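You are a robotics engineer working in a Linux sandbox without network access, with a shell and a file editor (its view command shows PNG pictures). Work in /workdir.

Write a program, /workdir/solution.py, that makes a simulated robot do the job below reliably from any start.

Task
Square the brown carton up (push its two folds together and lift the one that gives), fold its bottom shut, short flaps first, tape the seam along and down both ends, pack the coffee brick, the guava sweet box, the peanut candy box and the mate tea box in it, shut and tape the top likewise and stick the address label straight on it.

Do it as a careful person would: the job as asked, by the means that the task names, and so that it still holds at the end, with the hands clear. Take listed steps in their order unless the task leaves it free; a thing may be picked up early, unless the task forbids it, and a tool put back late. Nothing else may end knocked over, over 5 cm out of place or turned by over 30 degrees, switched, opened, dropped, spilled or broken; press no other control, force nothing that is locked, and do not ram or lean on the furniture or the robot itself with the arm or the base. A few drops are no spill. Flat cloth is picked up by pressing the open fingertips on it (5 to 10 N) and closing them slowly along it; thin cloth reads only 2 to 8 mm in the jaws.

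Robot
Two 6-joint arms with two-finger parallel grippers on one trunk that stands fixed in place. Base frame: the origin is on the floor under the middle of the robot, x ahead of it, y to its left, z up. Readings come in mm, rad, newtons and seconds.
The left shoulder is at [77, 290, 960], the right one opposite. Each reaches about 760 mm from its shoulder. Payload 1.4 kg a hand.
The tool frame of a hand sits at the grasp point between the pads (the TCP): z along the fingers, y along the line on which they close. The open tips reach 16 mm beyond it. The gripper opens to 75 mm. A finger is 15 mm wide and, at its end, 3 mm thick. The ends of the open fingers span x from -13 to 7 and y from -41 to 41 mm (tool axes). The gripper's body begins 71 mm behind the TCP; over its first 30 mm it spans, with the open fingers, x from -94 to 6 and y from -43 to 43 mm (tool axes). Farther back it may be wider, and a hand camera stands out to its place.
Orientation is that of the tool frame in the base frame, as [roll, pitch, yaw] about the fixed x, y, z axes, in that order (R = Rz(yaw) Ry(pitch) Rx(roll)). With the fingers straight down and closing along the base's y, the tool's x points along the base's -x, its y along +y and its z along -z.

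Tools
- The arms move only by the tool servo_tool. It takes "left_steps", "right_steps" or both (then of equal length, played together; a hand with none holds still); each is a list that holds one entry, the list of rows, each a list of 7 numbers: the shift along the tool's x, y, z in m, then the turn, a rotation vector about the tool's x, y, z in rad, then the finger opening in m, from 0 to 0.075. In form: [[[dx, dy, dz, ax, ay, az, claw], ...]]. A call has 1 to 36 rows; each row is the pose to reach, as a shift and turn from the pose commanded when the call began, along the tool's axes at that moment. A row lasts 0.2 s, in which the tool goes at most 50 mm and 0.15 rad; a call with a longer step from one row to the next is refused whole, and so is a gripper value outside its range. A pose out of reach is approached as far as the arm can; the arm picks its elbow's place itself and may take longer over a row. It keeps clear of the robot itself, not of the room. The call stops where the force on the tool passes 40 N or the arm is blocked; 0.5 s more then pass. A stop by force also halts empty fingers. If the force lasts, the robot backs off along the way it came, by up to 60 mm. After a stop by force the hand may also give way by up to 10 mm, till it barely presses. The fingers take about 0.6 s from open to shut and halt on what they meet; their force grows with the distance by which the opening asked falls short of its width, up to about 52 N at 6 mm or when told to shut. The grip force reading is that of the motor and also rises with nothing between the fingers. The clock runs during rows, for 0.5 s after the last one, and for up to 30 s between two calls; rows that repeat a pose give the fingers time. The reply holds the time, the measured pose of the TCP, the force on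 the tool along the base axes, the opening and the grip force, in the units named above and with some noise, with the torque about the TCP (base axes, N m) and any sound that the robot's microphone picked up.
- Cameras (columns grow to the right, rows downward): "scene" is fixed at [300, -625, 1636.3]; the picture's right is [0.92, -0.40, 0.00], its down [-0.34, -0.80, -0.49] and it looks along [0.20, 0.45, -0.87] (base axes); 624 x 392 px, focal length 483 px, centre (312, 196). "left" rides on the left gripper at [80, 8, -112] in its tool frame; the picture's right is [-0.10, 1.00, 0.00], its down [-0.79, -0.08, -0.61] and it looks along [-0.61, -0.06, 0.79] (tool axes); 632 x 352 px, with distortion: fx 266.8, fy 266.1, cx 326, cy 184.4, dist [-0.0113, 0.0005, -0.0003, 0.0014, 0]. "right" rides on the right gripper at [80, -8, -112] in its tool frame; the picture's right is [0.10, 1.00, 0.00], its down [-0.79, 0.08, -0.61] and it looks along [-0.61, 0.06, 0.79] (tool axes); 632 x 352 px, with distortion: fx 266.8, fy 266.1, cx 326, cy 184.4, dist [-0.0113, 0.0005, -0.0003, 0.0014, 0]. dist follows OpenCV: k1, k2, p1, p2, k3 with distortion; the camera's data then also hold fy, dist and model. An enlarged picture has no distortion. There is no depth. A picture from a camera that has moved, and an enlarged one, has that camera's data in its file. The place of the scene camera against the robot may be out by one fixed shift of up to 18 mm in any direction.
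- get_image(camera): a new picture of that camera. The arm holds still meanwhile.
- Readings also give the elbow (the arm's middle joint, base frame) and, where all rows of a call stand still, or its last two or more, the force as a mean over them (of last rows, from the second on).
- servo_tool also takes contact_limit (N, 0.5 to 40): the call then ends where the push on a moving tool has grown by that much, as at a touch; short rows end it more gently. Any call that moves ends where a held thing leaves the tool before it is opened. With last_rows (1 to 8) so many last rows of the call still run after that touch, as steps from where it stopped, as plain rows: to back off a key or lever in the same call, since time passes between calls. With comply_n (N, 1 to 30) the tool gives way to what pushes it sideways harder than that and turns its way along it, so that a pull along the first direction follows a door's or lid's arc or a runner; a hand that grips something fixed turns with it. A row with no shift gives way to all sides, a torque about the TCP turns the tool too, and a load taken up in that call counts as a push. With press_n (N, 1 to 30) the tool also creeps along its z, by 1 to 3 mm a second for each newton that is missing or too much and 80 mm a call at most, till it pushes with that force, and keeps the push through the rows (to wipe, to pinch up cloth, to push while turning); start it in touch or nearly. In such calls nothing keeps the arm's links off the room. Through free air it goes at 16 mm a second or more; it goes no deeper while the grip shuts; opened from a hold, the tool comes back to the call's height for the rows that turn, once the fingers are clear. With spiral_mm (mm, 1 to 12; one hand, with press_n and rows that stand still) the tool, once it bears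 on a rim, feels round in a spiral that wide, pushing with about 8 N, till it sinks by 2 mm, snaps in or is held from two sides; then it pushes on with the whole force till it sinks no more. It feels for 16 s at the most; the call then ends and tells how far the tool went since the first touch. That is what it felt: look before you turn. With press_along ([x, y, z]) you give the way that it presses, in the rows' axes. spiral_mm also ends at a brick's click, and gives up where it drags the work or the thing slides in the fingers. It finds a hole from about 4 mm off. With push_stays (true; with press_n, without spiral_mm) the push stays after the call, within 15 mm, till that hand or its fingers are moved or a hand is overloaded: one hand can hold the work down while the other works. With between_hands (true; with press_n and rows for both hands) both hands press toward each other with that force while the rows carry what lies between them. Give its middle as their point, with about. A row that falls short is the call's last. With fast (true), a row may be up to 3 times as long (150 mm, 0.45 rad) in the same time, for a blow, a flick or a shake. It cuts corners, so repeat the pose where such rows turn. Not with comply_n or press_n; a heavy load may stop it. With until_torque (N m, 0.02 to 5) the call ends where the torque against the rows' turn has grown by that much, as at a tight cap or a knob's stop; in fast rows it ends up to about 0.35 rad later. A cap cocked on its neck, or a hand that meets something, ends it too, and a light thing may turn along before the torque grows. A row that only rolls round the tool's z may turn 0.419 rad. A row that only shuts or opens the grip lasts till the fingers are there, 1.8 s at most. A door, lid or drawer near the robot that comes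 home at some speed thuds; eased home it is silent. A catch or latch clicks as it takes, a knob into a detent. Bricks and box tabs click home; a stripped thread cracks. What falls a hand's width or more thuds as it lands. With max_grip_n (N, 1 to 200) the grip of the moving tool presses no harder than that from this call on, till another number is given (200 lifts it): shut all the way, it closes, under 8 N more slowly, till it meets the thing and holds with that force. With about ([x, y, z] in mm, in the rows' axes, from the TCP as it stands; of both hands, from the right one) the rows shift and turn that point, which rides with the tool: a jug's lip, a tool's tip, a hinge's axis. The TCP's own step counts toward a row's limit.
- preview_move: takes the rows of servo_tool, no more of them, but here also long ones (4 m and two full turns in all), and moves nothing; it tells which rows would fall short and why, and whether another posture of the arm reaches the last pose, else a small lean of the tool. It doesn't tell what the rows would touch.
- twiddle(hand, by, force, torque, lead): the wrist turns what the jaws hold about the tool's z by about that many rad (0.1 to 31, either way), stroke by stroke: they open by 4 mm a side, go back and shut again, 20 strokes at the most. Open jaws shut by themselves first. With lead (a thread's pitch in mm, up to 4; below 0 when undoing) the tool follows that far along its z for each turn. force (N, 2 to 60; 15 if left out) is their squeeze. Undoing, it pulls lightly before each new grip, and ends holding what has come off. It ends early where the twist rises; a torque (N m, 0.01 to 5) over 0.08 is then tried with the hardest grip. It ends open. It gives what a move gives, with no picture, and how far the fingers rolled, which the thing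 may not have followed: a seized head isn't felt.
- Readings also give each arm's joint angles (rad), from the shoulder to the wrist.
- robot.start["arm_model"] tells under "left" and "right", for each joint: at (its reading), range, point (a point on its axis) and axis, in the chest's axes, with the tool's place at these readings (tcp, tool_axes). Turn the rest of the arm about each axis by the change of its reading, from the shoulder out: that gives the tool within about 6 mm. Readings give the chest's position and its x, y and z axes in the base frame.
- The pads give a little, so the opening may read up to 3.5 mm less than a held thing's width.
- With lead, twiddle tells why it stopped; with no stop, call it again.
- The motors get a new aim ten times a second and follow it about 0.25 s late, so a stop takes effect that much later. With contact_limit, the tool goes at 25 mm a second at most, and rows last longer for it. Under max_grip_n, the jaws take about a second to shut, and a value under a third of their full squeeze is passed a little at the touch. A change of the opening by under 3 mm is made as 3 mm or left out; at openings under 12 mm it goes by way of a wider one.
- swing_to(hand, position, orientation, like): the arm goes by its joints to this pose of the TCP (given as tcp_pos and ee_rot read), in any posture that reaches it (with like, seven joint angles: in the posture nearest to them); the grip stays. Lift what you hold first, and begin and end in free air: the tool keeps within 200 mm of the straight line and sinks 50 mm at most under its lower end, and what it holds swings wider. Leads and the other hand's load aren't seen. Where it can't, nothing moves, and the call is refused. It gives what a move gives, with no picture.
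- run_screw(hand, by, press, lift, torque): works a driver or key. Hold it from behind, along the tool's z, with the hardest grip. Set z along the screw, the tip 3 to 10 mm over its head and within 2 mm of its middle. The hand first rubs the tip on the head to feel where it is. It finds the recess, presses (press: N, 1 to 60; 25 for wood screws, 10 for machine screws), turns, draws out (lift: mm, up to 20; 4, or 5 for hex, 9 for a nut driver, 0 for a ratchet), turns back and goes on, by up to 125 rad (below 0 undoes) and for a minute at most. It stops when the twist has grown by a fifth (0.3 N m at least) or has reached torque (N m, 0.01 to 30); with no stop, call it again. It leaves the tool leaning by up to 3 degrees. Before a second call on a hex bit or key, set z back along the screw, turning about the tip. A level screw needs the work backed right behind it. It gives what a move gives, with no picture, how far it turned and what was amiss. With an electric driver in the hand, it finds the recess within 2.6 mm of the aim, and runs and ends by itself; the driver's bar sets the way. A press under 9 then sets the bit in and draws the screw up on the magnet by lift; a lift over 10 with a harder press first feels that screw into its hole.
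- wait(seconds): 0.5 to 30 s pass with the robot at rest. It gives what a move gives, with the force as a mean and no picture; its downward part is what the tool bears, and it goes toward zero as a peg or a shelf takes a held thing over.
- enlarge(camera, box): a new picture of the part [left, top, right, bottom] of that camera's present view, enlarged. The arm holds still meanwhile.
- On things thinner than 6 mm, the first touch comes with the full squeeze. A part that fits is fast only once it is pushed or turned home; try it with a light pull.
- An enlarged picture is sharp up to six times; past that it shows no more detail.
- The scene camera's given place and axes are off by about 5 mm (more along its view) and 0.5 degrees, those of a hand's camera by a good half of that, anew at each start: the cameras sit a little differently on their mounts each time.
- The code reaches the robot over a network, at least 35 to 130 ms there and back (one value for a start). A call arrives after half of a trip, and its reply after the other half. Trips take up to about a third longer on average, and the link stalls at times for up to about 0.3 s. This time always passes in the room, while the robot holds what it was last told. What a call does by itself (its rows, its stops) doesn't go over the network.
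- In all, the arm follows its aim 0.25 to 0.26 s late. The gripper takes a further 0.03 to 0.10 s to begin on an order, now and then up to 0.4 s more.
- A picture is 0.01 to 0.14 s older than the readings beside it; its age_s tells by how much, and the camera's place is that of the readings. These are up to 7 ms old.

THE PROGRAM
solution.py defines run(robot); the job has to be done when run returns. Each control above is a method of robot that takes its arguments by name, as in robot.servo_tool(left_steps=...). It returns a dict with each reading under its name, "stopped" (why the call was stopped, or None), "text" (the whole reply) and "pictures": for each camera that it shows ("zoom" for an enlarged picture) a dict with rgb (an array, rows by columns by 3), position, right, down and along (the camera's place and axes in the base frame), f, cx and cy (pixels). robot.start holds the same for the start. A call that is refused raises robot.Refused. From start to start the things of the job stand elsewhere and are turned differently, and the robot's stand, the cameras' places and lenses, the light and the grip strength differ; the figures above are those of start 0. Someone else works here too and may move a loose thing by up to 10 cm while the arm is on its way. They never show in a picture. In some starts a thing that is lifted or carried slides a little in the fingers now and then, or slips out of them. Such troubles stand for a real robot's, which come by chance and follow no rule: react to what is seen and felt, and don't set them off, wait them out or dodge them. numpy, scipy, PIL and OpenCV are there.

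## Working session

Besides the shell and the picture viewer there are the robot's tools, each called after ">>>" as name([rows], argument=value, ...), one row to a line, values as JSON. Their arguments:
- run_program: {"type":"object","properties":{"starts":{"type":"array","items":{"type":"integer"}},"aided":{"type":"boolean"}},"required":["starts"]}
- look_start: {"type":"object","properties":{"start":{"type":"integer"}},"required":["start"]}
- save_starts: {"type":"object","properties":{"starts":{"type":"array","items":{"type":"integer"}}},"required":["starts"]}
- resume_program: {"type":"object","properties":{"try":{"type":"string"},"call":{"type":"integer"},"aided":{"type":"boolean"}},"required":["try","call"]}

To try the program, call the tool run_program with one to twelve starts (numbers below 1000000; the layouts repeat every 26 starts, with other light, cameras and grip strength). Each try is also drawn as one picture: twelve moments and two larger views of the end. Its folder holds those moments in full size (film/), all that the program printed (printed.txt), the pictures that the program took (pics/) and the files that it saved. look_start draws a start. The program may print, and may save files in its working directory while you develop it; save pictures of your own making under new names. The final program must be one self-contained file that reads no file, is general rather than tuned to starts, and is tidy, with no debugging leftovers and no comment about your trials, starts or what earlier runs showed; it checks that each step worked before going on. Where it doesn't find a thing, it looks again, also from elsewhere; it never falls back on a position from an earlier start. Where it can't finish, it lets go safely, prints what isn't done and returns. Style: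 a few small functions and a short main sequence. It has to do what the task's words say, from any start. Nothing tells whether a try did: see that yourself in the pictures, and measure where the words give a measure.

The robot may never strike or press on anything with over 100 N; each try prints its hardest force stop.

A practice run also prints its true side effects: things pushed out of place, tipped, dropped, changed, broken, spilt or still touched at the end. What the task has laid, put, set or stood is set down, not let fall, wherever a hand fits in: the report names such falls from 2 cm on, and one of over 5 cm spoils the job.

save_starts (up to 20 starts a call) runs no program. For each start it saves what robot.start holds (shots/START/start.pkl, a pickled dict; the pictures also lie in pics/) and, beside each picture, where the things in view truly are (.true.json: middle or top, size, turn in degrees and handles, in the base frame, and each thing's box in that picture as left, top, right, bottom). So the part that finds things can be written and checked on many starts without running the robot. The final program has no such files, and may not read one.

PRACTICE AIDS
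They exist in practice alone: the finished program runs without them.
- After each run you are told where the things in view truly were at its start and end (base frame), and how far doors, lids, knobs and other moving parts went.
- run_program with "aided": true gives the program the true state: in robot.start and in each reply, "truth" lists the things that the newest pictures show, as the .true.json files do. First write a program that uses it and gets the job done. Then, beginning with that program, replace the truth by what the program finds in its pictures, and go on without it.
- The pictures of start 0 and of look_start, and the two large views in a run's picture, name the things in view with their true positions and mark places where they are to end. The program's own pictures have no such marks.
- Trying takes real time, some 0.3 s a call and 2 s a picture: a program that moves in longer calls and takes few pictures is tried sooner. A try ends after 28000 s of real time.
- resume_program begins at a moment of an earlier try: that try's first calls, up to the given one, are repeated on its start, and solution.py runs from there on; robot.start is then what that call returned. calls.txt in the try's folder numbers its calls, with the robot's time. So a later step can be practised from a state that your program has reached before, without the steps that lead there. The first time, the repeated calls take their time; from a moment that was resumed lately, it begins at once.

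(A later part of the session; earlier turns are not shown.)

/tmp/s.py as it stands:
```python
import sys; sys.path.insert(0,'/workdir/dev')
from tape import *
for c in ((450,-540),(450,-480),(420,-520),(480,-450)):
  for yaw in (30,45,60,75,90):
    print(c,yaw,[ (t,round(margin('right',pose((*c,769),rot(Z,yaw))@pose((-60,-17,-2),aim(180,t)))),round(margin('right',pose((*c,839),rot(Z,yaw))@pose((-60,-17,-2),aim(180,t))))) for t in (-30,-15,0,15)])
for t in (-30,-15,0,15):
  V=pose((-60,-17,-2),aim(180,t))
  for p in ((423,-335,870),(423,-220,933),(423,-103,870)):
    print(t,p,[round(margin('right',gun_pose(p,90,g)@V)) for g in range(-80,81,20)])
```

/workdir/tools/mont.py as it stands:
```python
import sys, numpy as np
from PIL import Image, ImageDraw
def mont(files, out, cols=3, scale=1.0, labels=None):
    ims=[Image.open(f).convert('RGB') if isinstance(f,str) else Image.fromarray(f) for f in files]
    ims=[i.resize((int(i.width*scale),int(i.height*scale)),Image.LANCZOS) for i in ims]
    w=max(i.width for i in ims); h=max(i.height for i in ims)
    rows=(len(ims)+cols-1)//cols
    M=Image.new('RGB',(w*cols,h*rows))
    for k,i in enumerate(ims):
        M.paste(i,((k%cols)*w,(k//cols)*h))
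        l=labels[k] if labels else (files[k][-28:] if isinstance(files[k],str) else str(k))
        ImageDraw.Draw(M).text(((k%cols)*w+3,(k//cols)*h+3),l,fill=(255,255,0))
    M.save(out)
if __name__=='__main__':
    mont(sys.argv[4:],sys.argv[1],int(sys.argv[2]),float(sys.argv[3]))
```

```bash
cd /workdir && cat src/g_find.py src/i_handle.py
```

```text
# ---------------------------------------------------------------- finding things

BINS = 12  # directions of edges
COARSE, MEDIUM, FINE = 14, 7, 3  # by how many mm an edge may lie off at the stages of a search
SURE, LIKELY, AS_EXPECTED = 0.3, 0.18, 0.06  # qualities of a fit, and what it adds that a thing is in its place
GRID = np.insert(np.moveaxis(np.mgrid[230:760:5.0, -800:400:5.0], 0, -1), 2, TABLE, axis=2)  # all that is in reach
TONES = np.array([[1 / 3, 1 / 3, 1 / 3], [1, -1, 0], [0, 1, -1]], np.float32)
PAINTS = {  # by how much lighter, redder and yellower than the table they are
    "card": lambda light, red, yellow: (red + yellow > 11) & (yellow > 5),
    "brown": lambda light, red, yellow: (abs(red - yellow - 32 - light / 9) < 26) & (red > 1 - light / 8) & (yellow > -20) & (light < 15),
    "pink": lambda light, red, yellow: (red > 6) & (yellow < -19),
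    "yellow": lambda light, red, yellow: (red > 8) & (yellow > 22),
    "green": lambda light, red, yellow: red < -24,
    "red": lambda light, red, yellow: (red > 14) & (red - yellow > 25),
    "steel": lambda light, red, yellow: (red + yellow < -8) & (red > -19) & (light > -65),
    "black": lambda light, red, yellow: (red + yellow < -20) & (red > -22) & (light < 10),
    "mirror": lambda light, red, yellow: abs(red + yellow) + abs(light) / 2 > 15,
    "white": lambda light, red, yellow: (red + yellow < -24) & (light > 22)}


def tones(rgb, floor=6):
    return 100 * np.log(rgb + np.float32(floor)) @ TONES.T


def blurred(image, sigma):
    return cv2.GaussianBlur(np.float32(image), (0, 0), sigma)


def edge_maps(rgb):
    """For each direction, how clearly (0 to 1) an edge runs through each pixel."""
    image = blurred(tones(rgb, 25) * np.float32([1, 2.5, 2.5]), 0.8)
    across, down = (cv2.Sobel(image, -1, *order, scale=1 / 8) for order in ((1, 0), (0, 1)))
    (v, u), powers = np.mgrid[-5:6, -5:6], []
    for angle in np.arange(BINS) * np.pi / BINS:
        c, s = float(np.cos(angle)), float(np.sin(angle))
        line = np.exp(-((u * c + v * s) / 4.5) ** 4 - ((v * c - u * s) / 0.7) ** 2)
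        powers.append(cv2.transform(cv2.filter2D(c * down - s * across, -1, line / line.sum()) ** 2, np.ones((1, 3))))
    strongest = cv2.dilate(np.max(powers, 0), np.ones((3, 3))) + 0.01
    return [power / (power + 6) * (power / strongest) ** 2 for power in powers]


class Mesh:
    """Points on the edges and faces of some solids, as weights of their corners."""

    def __init__(self, solids, step):
        self.step, corners = step, np.vstack([np.vstack(solid) for solid in solids])
        weights, edges, quads, self.faces, self.firsts, first = np.eye(len(corners)), [], [], [], [], 0
        for number, solid in enumerate(solids):
            low, high = first + np.arange(2 * len(solid[0])).reshape(2, -1)
            first = high[-1] + 1
            sides = [(low[i - 1], low[i], high[i - 1], high[i]) for i in range(len(low))]
            edges += [pair for a, b, c, d in sides for pair in ((a, b), (c, d), (a, c))[:3 if len(low) == 4 else 2]]
            self.firsts.append(len(self.faces))
            for face in [[side] for side in sides] + [[(ring[i], ring[i + 1], ring[-1 - i], ring[-2 - i])
                                                       for i in range(len(low) // 2 - 1)] for ring in (low[::-1], high)]:
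                quads += [(quad, len(self.faces), number) for quad in face]
                self.faces.append(face[0][:3])

        def shares(a, b, pitch):
            count = int(norm(corners[a] - corners[b]) / pitch + 0.7)
            return (np.arange(count) + 0.5) / max(count, 1)

        self.rim, self.along = np.swapaxes([(weights[[a, b]].T @ (1 - s, s), weights[b] - weights[a])
                                            for a, b in edges for s in shares(a, b, step)], 0, 1)
        self.spots, self.face, self.solid = map(np.array, zip(*[
            (weights[[a, b, c, d]].T @ np.outer((1 - t, t), (1 - s, s)).ravel(), face, number)
            for (a, b, c, d), face, number in quads for s in shares(a, b, 1.5 * step) for t in shares(b, d, 1.5 * step)]))

    def planes(self, corners):
        a, b, c = corners[np.transpose(self.faces)]
        normals = unit(np.cross(b - a, c - a))
        return normals, (normals * a).sum(1)

    def unhidden(self, points, planes, eye):
        normals, offsets = planes
        start, end = (np.float32(place @ normals.T - offsets + 0.4) for place in (eye, points))
        share = start / (start - end + 1e-4)
        enters = np.maximum.reduceat(np.where(start > 0, np.where(end > 0, 2, share), 0), self.firsts, axis=1)
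        leaves = np.minimum.reduceat(np.where((start <= 0) & (end > 0), share, 1), self.firsts, axis=1)
        return (enters >= leaves).all(1)


class Sight:
    """What a picture tells for or against a thing's edges and paints at each pixel."""

    def __init__(self, view, thing, others):
        self.eye, heights = view.frame[:3, 3], thing.corners()[:, 2]
        self.distance = norm(thing.middle() - self.eye)
        view = deepcopy(view)
        view.hide([part for other in others for part in other.parts()], 1, max(heights.min() + 6, heights.max() - 10))
        zoom = min(1, 1.1 * self.distance / view.lens[0, 0])
        rgb, free = (cv2.resize(image, None, fx=zoom, fy=zoom, interpolation=cv2.INTER_AREA) for image in (view.rgb, view.free))
        self.free = np.pad(np.float32(free[2:-2, 2:-2]), 2)
        self.camera = np.array([[zoom, 0, zoom / 2], [0, zoom, zoom / 2], [0, 0, 1]]) @ view.lens @ inv(view.frame)[:3]
        colours = cv2.split(np.float32(tones(blurred(rgb, 1.2)) - view.table_tone))
        against = np.where(PAINTS["steel"](*colours), -0.1, -0.4)  # any paint may look like steel where it glares
        paints = [blurred(np.where(PAINTS[paint](*colours), 0.6, against), 1.5) * self.free for paint in thing.paints]
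        edges, self.maps, self.per_mm = edge_maps(rgb), {}, zoom * view.lens[0, 0] / self.distance
        for scale in (COARSE, MEDIUM, FINE):
            pixels = scale * self.per_mm
            wide = [blurred(cv2.dilate(edge * self.free, np.ones((int(pixels + 1) | 1,) * 2)), pixels / 3.5) for edge in edges]
            usual = [np.maximum(cv2.blur(edge, (int(3 * pixels + 15) | 1,) * 2), 0.22) for edge in wide]
            self.maps[scale] = np.stack([*((np.array(wide) - usual) * self.free), *paints], dtype=np.float16)

    def pixels(self, points, moves):
        seen = np.float32(self.camera @ moves) @ np.float32(np.insert(points, 3, 1, axis=1).T)
        return np.moveaxis(seen[:, :2] / np.maximum(seen[:, 2:], 1e-3), 1, 0)

    def tally(self, mesh, corners, planes, scale, moves):
        """The evidence for each move of a thing, and how much of the thing is in view before the moves."""
        rim, along, spots = mesh.rim @ corners, unit(mesh.along @ corners), mesh.spots @ corners
        facing = (planes[0][mesh.face] * unit(self.eye - spots)).sum(1)
        edges, faces = mesh.unhidden(rim, planes, self.eye), facing > 0.1
        faces[faces] = mesh.unhidden(spots[faces], planes, self.eye)
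        rim, along = rim[edges], along[edges]
        here, on = (np.complex64((1, 1j) @ self.pixels(rim + by * along, STAY)[:, 0]) for by in (0, mesh.step))
        layers = np.r_[np.round(np.angle(on - here) * BINS / np.pi).astype(int) % BINS,
                       np.minimum(BINS + mesh.solid[faces], len(self.maps[scale]) - 1)]
        weights = np.r_[norm(np.cross(along, unit(self.eye - rim))) / crowding(here, on - here + 0.01, FINE * self.per_mm), facing[faces]]
        weights *= min(2, (400 / self.distance) ** 0.5)
        u, v = self.pixels(np.vstack([rim, spots[faces]]), np.vstack([moves, STAY]))
        u, v = np.clip(u, 0, self.free.shape[1] - 1).astype(int), np.clip(v, 0, self.free.shape[0] - 1).astype(int)
        return self.maps[scale][layers, v[:-1], u[:-1]] @ weights, self.free[v[-1], u[-1]] @ weights


def crowding(places, steps, width):
    """How many bits of edge, given as complex pixels, lie on top of each one."""
    offs = (places[:, None] - places) / steps
    shared = np.maximum(1 - np.abs(offs.real), 0) * np.maximum(1 - np.abs(offs.imag * np.abs(steps) / (1.5 * width)), 0)
    return (shared * (np.abs(np.sin(np.angle(steps)[:, None] - np.angle(steps))) < 0.35)).sum(1)


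class Search:
    """Moves and bends copies of a thing till they fit some pictures."""

    def __init__(self, thing, views, others):
        self.radius = norm(thing.corners() - thing.middle()).max()
        shapes = {len(twin.shape()): twin.shape() for twin in (thing.seen or thing, thing)}  # a strip of tape may be new
        self.meshes = {count: Mesh(shape, 14 if isinstance(thing, Carton) else 5) for count, shape in shapes.items()}
        self.sights = [Sight(view, thing, others) for view in views]

    def tally(self, thing, scale, moves):
        corners, mesh = thing.corners(), self.meshes[len(thing.shape())]
        planes = mesh.planes(corners)
        return list(zip(*(sight.tally(mesh, corners, planes, scale, moves) for sight in self.sights)))

    def shifted(self, thing, scale, reach, turns, step, count=1):
        """The best few places on a grid round a thing, as (score, thing)."""
        line, origin = np.arange(-reach, reach + 0.01, step), pose(thing.frame[:3, 3])
        moves = np.repeat([origin @ flat(0, 0, 0, turn) @ inv(origin) for turn in turns], len(line) ** 2, 0)
        shifts = np.tile(list(product(line, line)), (len(turns), 1))
        moves[:, :2, 3] += shifts
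        scores, found = sum(self.tally(thing, scale, moves)[0]) - 0.02 * norm(shifts), []
        for _ in range(count):
            k = scores.argmax()
            found.append((scores[k], thing.like(moves[k] @ thing.frame)))
            scores[norm(shifts - shifts[k]) < 2.5 * step] = -np.inf
        return found

    def nudged(self, thing, scale, step):
        return self.shifted(thing, scale, 2 * step, np.arange(-2, 3) * np.degrees(1.3 * step / self.radius), step)[0]

    def bent(self, thing, expected, scale, span, step):
        for name, (least, most) in thing.ranges().items():
            angles = np.unique(np.clip(thing.angles[name] + np.arange(-span, span + 1, step), least, most))
            choices = [thing.like(thing.frame, **{name: angle}) for angle in angles]
            scored = [self.shifted(choice, scale, scale if name == "corner" else 0, [0], scale / 2)[0] for choice in choices]
            thing = max(scored, key=lambda pair: pair[0] - min(abs(pair[1].angles[name] - expected.angles[name]), 20) / 5)[1]
        return thing

    def found(self, expected, turns):
        """The best fit in a wide circle round where a thing is expected, as (score, thing)."""
        rough = [pair for turn in turns for pair in self.shifted(expected.turned(turn), COARSE, 120, (-10, 0, 10), 10, 3)]
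        rough = [expected] + [thing for _, thing in sorted(rough, key=first_of)[-4:]]
        thing = max((self.nudged(self.nudged(thing, COARSE, 6)[1], MEDIUM, 3) for thing in rough), key=first_of)[1]
        thing = self.nudged(self.bent(thing, expected, MEDIUM, 120, 6), MEDIUM, 3)[1]
        thing = self.nudged(self.bent(thing, expected, MEDIUM, 120, 6), FINE, 2)[1]
        return self.nudged(self.bent(thing, thing, FINE, 4, 2), FINE, 0.7)

    def quality(self, thing):
        """The evidence per bit in view; each picture may be a little off."""
        scores, in_view = self.tally(thing, FINE, np.array([pose(shift) for shift in product((-4, -2, 0, 2, 4), repeat=3)]))
        return np.max(scores, 1).sum() / (sum(in_view) + 30)


def first_of(pair):
    return pair[0]


def best_fit(expected, views, others):
    """Looks for a thing in some pictures: as it should lie, or else as it may. Gives the quality and a fitted copy."""
    search = Search(expected, views, others)
    fits = [search.found(expected, (0,) if expected.seen else expected.turns())]
    if expected.upset or search.quality(fits[0][1]) < SURE:
        fits += [search.found(stance, stance.turns()) for stance in expected.stances()]
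    found = max(fits, key=first_of)[1]
    return search.quality(found), found


def adopt(thing, quality, found):
    if quality > LIKELY:
        vars(thing).update(vars(found), seen=found, angles=dict(found.angles))
    return quality > LIKELY


def fit(thing, views, others):
    """Tells whether some pictures show a thing, and takes its place from them."""
    quality, found = best_fit(thing.like(thing.frame), views, others)
    return adopt(thing, quality + AS_EXPECTED * near_to(found.frame, thing.frame, 20, 10), found)


def colours_at(view, points):
    """Which of some points a picture shows, and their tones against the table's."""
    u, v = np.moveaxis(np.clip(view.pixels(points), -9, 9999).astype(np.float32), -1, 0)
    shown, rgb = (cv2.remap(image, u, v, cv2.INTER_NEAREST) for image in (view.free, cv2.blur(view.rgb, (3, 3))))
    return shown > 0, np.float32(tones(rgb) - view.table_tone)


def likely_spots(thing, views, others):
    """The places on the table where a thing's colours show most, at its height."""
    corners = thing.like(thing.at_first).corners()
    width, points = np.ptp(corners, axis=0)[:2].min(), GRID + (corners[:, 2].max() - TABLE) * Z
    shown, colours = map(np.array, zip(*(colours_at(view, points) for view in views)))
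    shares = [(PAINTS[paint](*np.moveaxis(colours, -1, 0)) & shown).sum(0) / (shown.sum(0) + 2) for paint in thing.paints[:2]]
    votes = np.prod([blurred(share, width / 20) for share in shares], 0)
    for other in others:
        distance = norm((points - other.middle())[..., :2])
        votes[distance < 0.6 * np.ptp(other.corners(), axis=0)[:2].min()] = 0
        if thing.name in GOODS and other.name in GOODS:
            votes /= 1 + (distance / 200) ** 4  # they share the tray
    for _ in range(3):
        spot = points.reshape(-1, 3)[votes.argmax()]
        votes[norm(points - spot) < width] = 0
        yield spot


def discover(thing, spots, views, others):
    """Looks for a thing at some places, in the pictures that show them best."""
    def fit_at(spot):
        around = spot + 40 * np.array(list(product((-1, 0, 1), (-1, 0, 1), [0])))[None]
        ways = [view.frame[:3, 3] - spot for view in views]
        worth = [colours_at(view, around)[0].mean() ** 3 * way[2] / max(norm(way), 300) ** 1.5 for view, way in zip(views, ways)]
        return best_fit(thing.like(pose(spot, thing.frame if thing.seen else thing.at_first)), [views[k] for k in np.argsort(worth)[-6:]], others)

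    adopt(thing, *best(map(fit_at, spots), first_of, SURE))


def find_things(job, views):
    """Looks for the things that have not been found yet. Tells whether all of them are known now."""
    for camera, tone in job.table_tone.items():
        looks = [colours_at(view, GRID[20:-15, 20:-30]) for view in views if view.camera == camera]
        tone += np.median(np.vstack([colours[shown] for shown, colours in looks]), 0)
    for thing in (thing for thing in job.things.values() if not thing.seen):
        known = [other for other in job.things.values() if other.seen]
        loads = [other.middle() for other in known if other.name in CARRIES.get(thing.name, ())]
        discover(thing, [np.mean(loads, 0)] if loads else likely_spots(thing, views, known), views, known)
    return all(thing.seen for thing in job.things.values())


def clutter(job, points):
    """Those of the points that belong to other things on the table, which the arms have to keep clear of."""
    points = points[(np.abs(points - (600, -200, TABLE + 225)) < (300, 750, 200)).all(1)]
    points = points[job.obstacles().query(points)[0] > 30]
    return points[cKDTree(points).query_ball_point(points, 45, return_length=True) > 4]
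# ---------------------------------------------------------------- taking and putting

ASKEW = 10  # degrees by which a grip may lean and still hold
HANDLE = vec(-50, -17, 27)  # where the gun is gripped: mostly ahead to move it, reversed to tape with it
AHEAD, REVERSED = pose(HANDLE, aim(0, 36)), pose(HANDLE, aim(180, -15))


def persist(job, thing, done, act, tries=4):
    """Acts, and looks at what came of it, till the thing is as it should be."""
    for _ in range(tries):
        if done():
            return
        try:
            act()
        except Missed as miss:
            recover(job, miss, thing)
        job.look(thing)
    if not done():
        raise Trouble(f"the {thing.name} didn't come right in {tries} tries")


def recover(job, miss, but=None):
    print(f"Once more, as {miss}.")
    withdraw(job)
    if miss.thing:
        miss.thing.upset = True
        if miss.thing is not but:
            job.look(miss.thing)


def withdraw(job):
    """Lowers what the hands carry till it rests, opens them and draws them back."""
    for hand in (hand for hand in SIDE if not near_to(job.goal[hand], parked(hand), 20, 10)):
        if hand in job.held:
            height = job.held[hand][0].corners()[:, 2].min() - TABLE
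            job.let_go(hand)
            job.shift(hand, -height * Z, contact_limit=8)
        job.go(hand, job.read(hand), min(job.width(hand) + 16, 75), hold=3)
        job.go(hand, job.raised(hand, job.goal[hand] @ pose(-35 * Z), 45), speed=80)


def take(job, hand, thing, grip, jaw, widths, squeeze=200, way_in=55 * Z):
    """Takes a loose thing by a grip that is given in its frame; the fingers have to halt between two widths."""
    first = thing.frame
    for _ in range(3):
        seen = thing.frame
        job.travel(hand, job.leant(hand, pose(way_in) @ seen @ grip, 3), jaw)
        if near_to(first, job.last_missed, 12, 8):  # it was found there again, so the view from here is poor
            break
        if not job.glance(thing, [hand]) or not near_to(first, thing.frame, 30, 12):
            job.last_missed = first
            raise Missed(f"the {thing.name} is no longer where it was", thing)
        if near_to(seen, thing.frame, 12, 8):
            break
    tool, job.last_missed = job.leant(hand, thing.frame @ grip, 4, ASKEW), np.eye(4)
    job.go(hand, job.leant(hand, pose(0.7 * way_in) @ tool, 3), speed=60)
    job.settle(hand)
    there = job.go(hand, tool, contact_limit=12) and near_to(job.read(hand), tool, 16, 10)
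    if not there or not widths[0] < job.grip(hand, 0, max_grip_n=squeeze) < widths[1]:
        raise Missed(f"the fingers didn't get hold of the {thing.name}", thing)
    off = inv(job.read(hand)) @ thing.frame @ grip
    thing.frame = job.read(hand) @ pose(off[:3, 3] * (1, 0, 1), spun(rotvec(off) * Y)) @ inv(grip)
    job.hold(hand, thing)


def put_down(job, hand, frame, jaw, above=30):
    tool = job.leant(hand, job.carrying(hand, frame), 0, ASKEW)
    job.travel(hand, job.leant(hand, pose(above * Z) @ tool, 0, 2 * ASKEW))
    job.settle(hand)
    job.go(hand, pose(4 * Z) @ tool, speed=60)
    job.let_go(hand)
    job.go(hand, tool, speed=20)
    job.grip(hand, jaw)
    job.go(hand, job.raised(hand, tool, 60) if tool[2, 2] < -0.5 else tool @ pose(-90 * Z))


def nearest_corner(job, name):
    """The least x and y of a thing."""
    return job.things[name].corners().min(0)[:2]


def room_at_gun(job, frame, grip, up=30):
    return min(job.room("right", pose(z * Z) @ frame @ grip) for z in (0, up))


def on_edge(gun):
    return abs(gun.lie[2, 2]) < 0.5


def handle(gun):
    """The spot to grip; on its back, the gun's steel plate is in the way of the usual one."""
    return at(gun.lie, HANDLE - (27 if gun.lie[2, 2] < -0.5 else 0) * X)


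def take_gun(job, grip, up):
    thickness = 52 if on_edge(job.gun) else 23
    take(job, "right", job.gun, grip, min(thickness + 37, 75), (thickness - 7, thickness + 7))
    job.go("right", job.leant("right", pose(up * Z) @ job.goal["right"], 2, ASKEW), speed=90)


def draw_gun_near(job):
    """Drags the gun by a slanting grip from where it can't be lifted."""
    grips = [job.gun.frame @ pose(handle(job.gun) + 8 * Z, aim(toward)) for toward in (0, 180)]
    tool = best((job.leant("right", grip, 4) for grip in grips), lambda tool: job.room("right", tool), 4)
    job.travel("right", job.raised("right", tool, 60), 70)
    job.go("right", tool, speed=50)
    job.grip("right", 0, max_grip_n=20)
    pull = 80 * unit((shoulder("right") - tool[:3, 3]) * (1, 0.5, 0))
    pull[0] = max(pull[0], nearest_corner(job, "tray")[0] + 60 - job.gun.frame[0, 3])  # well on the table
    job.shift("right", pull, speed=60)
    job.grip("right", 70)
    job.go("right", job.raised("right", job.goal["right"], 60))


def gun_grips(job):
    """On the handle; or, if the gun stands on its edge, across the roll and clear of what sticks up."""
    gun = job.gun
    if not on_edge(gun):
        return [pose(handle(gun), aim(*how)) for how in ((0, 16), (0, 26), (0, 36), (0, 44), (180, -15), (180, 5), (180, 22))]
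    obstacles = cKDTree(skin(gun.parts()[2:4] + job.carton.parts()))
    grips = [pose(at(gun.lie, ROLL), aim(*how)) @ pose(-42 * Z) for how in product((0, 180), (0, 20, -20, 40, -40))]
    gaps = [gap(job.body("right", gun.frame @ grip, 75), obstacles) for grip in grips]
    return [grip for grip, clear in zip(grips, gaps) if clear >= min(12, max(gaps))]


def carry_gun(job, places):
    """Sets the gun in the first of some places that one grip allows, or else draws it near."""
    def room(how):
        return min(room_at_gun(job, frame, how[1]) for frame in (job.gun.frame, how[0]))

    place, grip = best(list(product(places, gun_grips(job))), room, 3)
    if room((place, grip)) < 0:
        draw_gun_near(job)
    else:
        take_gun(job, grip, 30)
        put_down(job, "right", place, 60 if place[2, 2] > 0.9 else 75)


def right_gun(job):
    """Sees to it that the gun lies cap up; after a fall it is rolled back, by a quarter turn at a time."""
    gun = job.gun

    def act():
        way = -1 if gun.lie[2, 1] > 0.5 else 1
        rolled = gun.resting(rot(X, 71 * way) @ gun.lie[:3, :3] @ rot(Z, -13)) @ inv(gun.lie)
        carry_gun(job, [flat(520, -570, TABLE + 2, yaw - 90 * way) @ rolled for yaw in (-30, -10, -50, 10, -70)])
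        gun.upset = True

    persist(job, gun, lambda: gun.lie[2, 2] > 0.5, act, 12)


def move_gun(job, place):
    """Sets the gun in a place; by stages, if the wrist can't turn it so far at once."""
    def act():
        right_gun(job)
        stages = [blend(job.gun.frame, place, share) for share in (1, 0.7, 0.4, 0.2)]
        carry_gun(job, [pose(place[:3, 3], stage) for stage in stages] + stages)

    persist(job, job.gun, lambda: near_to(job.gun.frame @ job.gun.lie, place, 16, 8), act, 12)
```

```bash
cd /workdir && python3 tools/s.py 120:92 | tail -60; ls runs/120_start92 runs/120_start92/film; cat tools/see.py | head -50
```

```text
== 120_start92 |0@67 t.tap mg drag sq sq |1@125 up ff ff ff ff ff |2@210 t.tap mg hold_shut t.tap tape tape |3@288 
  L18@303 to carton (426,-222,818) y-86 t90 n0 r0 f0 l0 c90 e(-1,-4,0) f+20 q41  <fingers didn't get hold of a flap.> 
  L19@316 up carton (413,-204,818) y-92 t90 n0 r0 f0 l0 c90 e(0,-3,0) f+14 q41  <fingers didn't get hold of a flap.> 
  L20@330 up carton (434,-204,818) y-98 t90 n0 r0 f0 l0 c90 e(0,-2,0) f+17 q42  <fingers didn't get hold of a flap.> 
  L21@345 up carton (430,-207,818) y-98 t90 n0 r0 f0 l0 c90 e(3,-3,-3) f+18 q41  <fingers didn't get hold of a flap.> 
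  L22@359 up carton (429,-205,818) y-99 t90 n0 r0 f0 l0 c90 e(3,-2,-3) f+18 q40  
 raceback (most recent call last): ; 
 job.Trouble: the carton didn't come right in 4 tries ; 
  ; 
 real 1048 s, sim 826 s, 359 calls ;
runs/120_start92:
calls.txt
ck_0.pkl
ck_1.pkl
ck_2.pkl
ck_3.pkl
film
film.png
log.txt
look001.pkl
look002.pkl
look003.pkl
look004.pkl
look005.pkl
look006.pkl
look007.pkl
look008.pkl
look009.pkl
look010.pkl
look011.pkl
look012.pkl
look013.pkl
look014.pkl
look015.pkl
look016.pkl
look017.pkl
look018.pkl
look019.pkl
look020.pkl
look021.pkl
look022.pkl
pics
printed.txt
solution.py
survey.pkl
trace.txt

runs/120_start92/film:
00_0s.png
01_17s.png
02_43s.png
03_83s.png
04_145s.png
05_190s.png
06_238s.png
07_307s.png
08_384s.png
09_538s.png
10_667s.png
11_826s.png
"""see.py RUNDIR COLS SCALE look[:view,view]... -> view/m.png"""
import sys; sys.path.insert(0,'/workdir/dev'); sys.path.insert(0,'/workdir/tools')
from shim import *
from mont import mont
def load(d,k):
    L=pickle.load(open(f'{d}/look{int(k):03d}.pkl','rb')); L['views']=[unpack_view(v) for v in L['views']]; return L
if __name__=='__main__':
    ims=[];lab=[]
    for a in sys.argv[4:]:
        k,_,w=a.partition(':'); V=load(sys.argv[1],k)['views']
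        for i in (map(int,w.split(',')) if w else range(len(V))):
            im=V[i].rgb; f=min(632/im.shape[1],400/im.shape[0]); ims.append(cv2.resize(im,None,fx=f,fy=f,interpolation=cv2.INTER_AREA)); lab.append(f'L{k} {V[i].camera}')
    mont(ims,'/workdir/view/m.png',int(sys.argv[2]),float(sys.argv[3]),lab)
```

```bash
cd /workdir && python3 tools/see.py runs/120_start92 3 0.8 17 18 19 && cat runs/120_start92/log.txt | tail -30 | cut -c1-250
```

```text
[227 t=501] L13 gun_aside>move_gun:1325 tape (502,-601,740) y31 t0 e(1,-2,0) q40
[236 t=527] L14 tape>hold_shut:1725 carton (430,-246,866) y-49 t0 n90 r87 f90 l90 c91 e(-1,-4,2) q32
[239 t=533] L15 take_gun>take:1216 tape (505,-598,740) y31 t0 e(4,1,0) q45
[283 t=630] L16 tape tape (501,-605,740) y30 t0 (no truth) q39
[288 t=640] L17 tape carton (433,-230,866) y-47 t0 n90 r87 f90 l90 c91 e(1,-2,2) q37
CK 3 call 288
[303 t=678] L18 turn_over carton (426,-222,818) y-86 t90 n0 r0 f0 l0 c90 e(-1,-4,0) f+20 q41
PRINT Once more, as the fingers didn't get hold of a flap.
[316 t=714] L19 turn_over>set_upright:1639 carton (413,-204,818) y-92 t90 n0 r0 f0 l0 c90 e(0,-3,0) f+14 q41
PRINT Once more, as the fingers didn't get hold of a flap.
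[330 t=751] L20 turn_over>set_upright:1639 carton (434,-204,818) y-98 t90 n0 r0 f0 l0 c90 e(0,-2,0) f+17 q42
PRINT Once more, as the fingers didn't get hold of a flap.
[345 t=788] L21 turn_over>set_upright:1639 carton (430,-207,818) y-98 t90 n0 r0 f0 l0 c90 e(3,-3,-3) f+18 q41
PRINT Once more, as the fingers didn't get hold of a flap.
[359 t=826] L22 turn_over>set_upright:1639 carton (429,-205,818) y-99 t90 n0 r0 f0 l0 c90 e(3,-2,-3) f+18 q40
raceback (most recent call last):
  File "/workdir/dev/shim.py", line 184, in runner
    (aided_ready if i==0 and OPT['truth'] else STEPS[i][1])(g); g.save(str(i))
    ~~~~~~~~~~~~~~~~~~~~~~~~~~~~~~~~~~~~~~~~~~~~~~~~~~~~~~~^^^
  File "/workdir/dev/job.py", line 1698, in turn_over
    set_upright(job)
    ~~~~~~~~~~~^^^^^
  File "/workdir/dev/job.py", line 1639, in set_upright
    persist(job, job.carton, job.carton.stands, lambda: stand_up(job))
    ~~~~~~~^^^^^^^^^^^^^^^^^^^^^^^^^^^^^^^^^^^^^^^^^^^^^^^^^^^^^^^^^^^
  File "/workdir/dev/job.py", line 1185, in persist
    raise Trouble(f"the {thing.name} didn't come right in {tries} tries")
job.Trouble: the carton didn't come right in 4 tries

real 1048 s, sim 826 s, 359 calls
```

View /workdir/view/m.png

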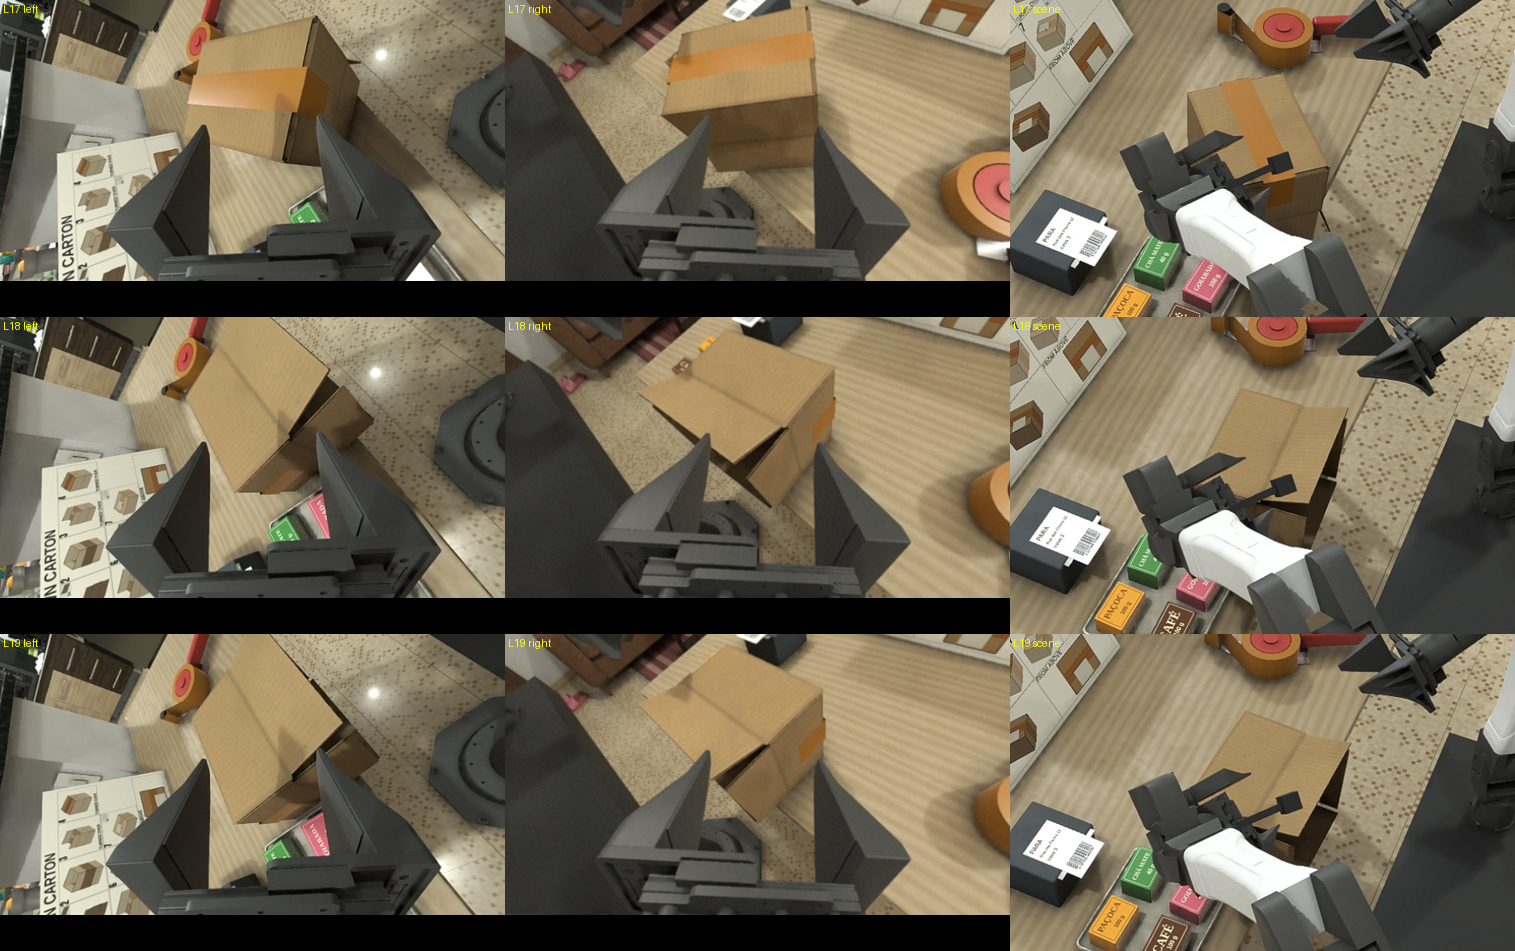

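```bash
cd /workdir && python3 tools/see.py runs/120_start92 4 0.65 6:0,2 7:0,2 8:0,2 9:0,2 10:0,2 11:0,2 14:0,1 && cat runs/120_start92/log.txt | head -30 | cut -c1-200; cat src/l_tape.py
```

```text
found car45 e(-1,-4,0) tap27/3/30 e(2,0,0) lab54 e(-6,-1,0) fee41 e(-5,-1,0) mat39 e(-2,-2,0) pea38 e(-3,-2,0) gua40 e(-2,-2,0) cof26/23/27 e(-3,-2,0) tra39 e(-5,-4,0) 105s
CK 0 call 67
[70 t=137] L1 take_gun>take:1216 tape (539,-602,740) y1 t0 e(0,-2,0) q37
[84 t=154] L2 gun_aside>move_gun:1325 tape (542,-676,740) y-0 t0 e(2,-1,0) q40
[87 t=158] L3 square_up>drag:1388 carton (507,-328,746) y-90 t90 n0 r0 f0 l0 c2 e(-3,-3,0) q44
[97 t=181] L4 square_up carton (431,-334,746) y-90 t90 n0 r0 f0 l0 c2 e(0,-5,0) q47
[125 t=238] L5 square_up carton (435,-310,818) y-89 t90 n0 r0 f0 l0 c81 e(0,-4,0) q42
CK 1 call 125
[140 t=280] L6 shut_bottom>set_upright:1639 carton (435,-215,866) y-89 t0 n0 r0 f0 l0 c75 e(2,-4,0) q37
[152 t=312] L7 shut_bottom>fold_flaps:1646 carton (448,-216,866) y-97 t0 n0 r21 f0 l0 c83 e(2,-2,0) q38
[166 t=348] L8 shut_bottom>fold_flaps:1646 carton (452,-216,866) y-94 t0 n0 r21 f-2 l21 c81 e(0,-1,0) q39
[176 t=384] L9 shut_bottom>fold_flaps:1647 carton (453,-215,866) y-95 t0 n0 r70 f-2 l70 c89 e(3,-4,0) q38
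[195 t=433] L10 shut_bottom>fold_flaps:1649 carton (451,-217,866) y-95 t0 n-2 r90 f40 l90 c91 e(1,-4,1) q31
[210 t=471] L11 shut_bottom>fold_flaps:1651 carton (430,-245,866) y-48 t0 n42 r87 f40 l90 c89 e(2,-3,1) q41
CK 2 call 210
[213 t=480] L12 take_gun>take:1216 tape (542,-676,740) y0 t0 e(2,-1,0) q38
[227 t=501] L13 gun_aside>move_gun:1325 tape (502,-601,740) y31 t0 e(1,-2,0) q40
[236 t=527] L14 tape>hold_shut:1725 carton (430,-246,866) y-49 t0 n90 r87 f90 l90 c91 e(-1,-4,2) q32
[239 t=533] L15 take_gun>take:1216 tape (505,-598,740) y31 t0 e(4,1,0) q45
[283 t=630] L16 tape tape (501,-605,740) y30 t0 (no truth) q39
[288 t=640] L17 tape carton (433,-230,866) y-47 t0 n90 r87 f90 l90 c91 e(1,-2,2) q37
CK 3 call 288
[303 t=678] L18 turn_over carton (426,-222,818) y-86 t90 n0 r0 f0 l0 c90 e(-1,-4,0) f+20 q41
PRINT Once more, as the fingers didn't get hold of a flap.
[316 t=714] L19 turn_over>set_upright:1639 carton (413,-204,818) y-92 t90 n0 r0 f0 l0 c90 e(0,-3,0) f+14 q41
PRINT Once more, as the fingers didn't get hold of a flap.
[330 t=751] L20 turn_over>set_upright:1639 carton (434,-204,818) y-98 t90 n0 r0 f0 l0 c90 e(0,-2,0) f+17 q42
PRINT Once more, as the fingers didn't get hold of a flap.
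[345 t=788] L21 turn_over>set_upright:1639 carton (430,-207,818) y-98 t90 n0 r0 f0 l0 c90 e(3,-3,-3) f+18 q41
PRINT Once more, as the fingers didn't get hold of a flap.
# ---------------------------------------------------------------- taping

STRIP = block((-103, 103), (-24, 24), (54, 54.6))
FLEX = 4.0  # by how much the roller is read deeper than it lies when it presses
DROOP = -3.0  # and how far beside the seam, as the gun's weight bends the wrist


def seam(carton):
    """The frame in the middle of the shut end; the tape is drawn along its x."""
    return carton.frame @ flat(0, 0, 54, 180)


def hold_shut(job, aside):
    """The left hand gathers both long flaps between its open fingers, and presses them down.
    Tells how far beside the seam it has come to rest."""
    carton = job.carton
    tool = seam(carton) @ tip_at((30, aside, 0), aim(180, 55))
    between = np.mean([at(carton.flap(wall), (0, -BOARD, FLAP)) for wall in ("near", "far")], 0) - carton.frame[:3, 3]
    job.travel("left", pose((*between[:2], 80)) @ tool, 75)
    job.settle("left")
    job.go("left", pose((*between[:2], 40)) @ tool, speed=40)
    job.go("left", pose(15 * Z) @ tool, 55, speed=30)
    job.go("left", loaded("left", pose(2 * Z) @ tool, -24 * Z), speed=30)
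    carton.angles.update(near=90.0, far=90.0)
    job.look(carton, ["right"])
    return at(inv(seam(carton)) @ job.read("left"), TIP)[1]


def hold_aside(job):
    """The left hand makes way for the gun, and goes on pressing beside the seam."""
    line = seam(job.carton)
    tool = line @ tip_at((10, -56, 2), aim(138, 65, -90))
    job.go("left", pose(25 * Z + 20 * line[:3, 0]) @ job.read("left"), speed=80)
    job.go("left", pose(25 * Z) @ tool, 0)
    job.go("left", loaded("left", tool, -24 * Z), speed=40)


def gun_at(job, x, z, lean, push=(0, 0, 0), off=(0, 0, 0)):
    """The right hand's pose for the roller to lie at a place by the seam, and to push there."""
    line = seam(job.carton)
    frame = line @ pose(vec(x, DROOP, z) + off, rot(Y, -lean) @ axes(Y, -Z)) @ pose(-ROLLER)
    return loaded("right", job.carrying("right", frame), line[:3, :3] @ push, at(job.held["right"][1], ROLLER))


def way_to_carton(job):
    """The right hand's way with the gun, which stays low and is turned on its nose before it comes near."""
    start, end = job.goal["right"], gun_at(job, -165, -54, 12)
    joints = np.r_[job.motors_for("right", start)[0], job.motors_for("right", end)[1:]]
    tools = job.joint_way("right", start, job.tool_at("right", joints))
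    return [pose((TABLE + 28 - job.body("right", tool)[:, 2].min()) * Z) @ tool for tool in tools] + [end]


def hover(job, *places):
    job.go("right", [gun_at(job, *place) for place in places], speed=60, spin=30, hold=1)
    job.settle("right", at(job.held["right"][1], ROLLER))


def unrolled(job):
    """The most rips that were heard with no snap between them; the roll gives one for each 20 mm that stick."""
    return max(piece.count("rip") for piece in " ".join(job.heard).split("snap"))


def roll(job, inward, force, places, rips):
    """Presses the tape on place by place, harder where it doesn't take, till so many rips are heard.
    Tells whether they were, and how far the face has given way."""
    off = FLEX * inward
    job.heard.clear()
    for number, (x, z, lean) in enumerate(places):
        due = min(unrolled(job) + 1, number + 1, rips)
        for more in (0, 1, 2.5):
            done = job.go("right", gun_at(job, x, z, lean, (force + more) * inward, off), speed=25, spin=25, hold=1)
            error = at(inv(seam(job.carton)) @ job.gun.frame, ROLLER) - (x, DROOP, z)
            off = np.where(inward, np.clip(error, -15, 15), np.clip(off - 0.6 * error, -25, 25))
            if not done or error @ inward > 20:
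                return False, 0
            if unrolled(job) >= due:
                break
        if min(unrolled(job), number + 1) >= rips:
            break
    return unrolled(job) >= rips, off @ inward - FLEX


def draw_tape(job):
    """Rolls the tape up the right end, along the seam in two stretches, and down the left end.
    Yields for each of them whether it took."""
    def along(*xs):
        return [(x, 12.5, np.interp(x, (-30, 45, 90), (0, -16, -32))) for x in xs]

    hover(job, (-136, -54, 12))
    took, slid = roll(job, X, 4.5, [(-116, z, 12) for z in (-52, -36, -18, -11, -61)], 3)
    job.carton.frame = job.carton.frame @ pose(-slid * X)
    hover(job, (-128, -14, 12), (-122, 25, 5), (-90, 25, 0))
    yield took
    yield roll(job, -Z, 7, along(-90, -68, -50, -30, -24), 4)[0]
    hold_aside(job)
    yield roll(job, -Z, 7, along(-7, 10, 30, 50, 70, 89, 95), 6)[0]
    hover(job, (92, 26, -36), (134, 22, -54), (132, -20, -56))
    edge, _ = roll(job, -X, 4.5, [(116, -20, -56)], 1)
    hover(job, (132, -20, -56), (132, -35, -56))  # lifted, as it would catch on the wall's edge
    took, _ = roll(job, -X, 4.5, [(116, z, -56) for z in (-35, -50, -57)], 2)
    job.go("right", [gun_at(job, 134, -40, -56), gun_at(job, 150, 50, -40)], speed=60)
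    yield edge and took


def tape(job):
    carton, gun, taped, aside = job.carton, job.gun, np.zeros(4, bool), 0

    def shut():
        return carton.folded("near", "far") > 75

    def act():
        nonlocal aside
        if max(carton.angles["near"], carton.angles["far"]) < 70:
            reposition(job, TAPE_YAW)
        gun_at_hand(job)
        beside = hold_shut(job, aside)
        if abs(beside) > 22 or not shut():
            aside -= 7 * np.sign(beside)
            raise Missed("the long flaps didn't shut")
        park = gun.frame
        take_gun(job, REVERSED, 30)
        way = way_to_carton(job)
        job.go("right", way, speed=220)
        for stretch, took in enumerate(draw_tape(job)):
            taped[stretch] |= took
            if not taped[stretch]:
                break
        carton.solids = [STRIP] if taped[2] else []
        job.go("left", job.raised("left", job.read("left") @ pose(-40 * Z), 30))
        job.go("right", [gun_at(job, *place) for place in ((-30, 50, -5), (-165, 45, 5))] + way[-2::-1], speed=210)
        put_down(job, "right", park, 60)
        job.look(gun, ["right"])

    persist(job, carton, lambda: shut() and taped.all(), act, 9)
```

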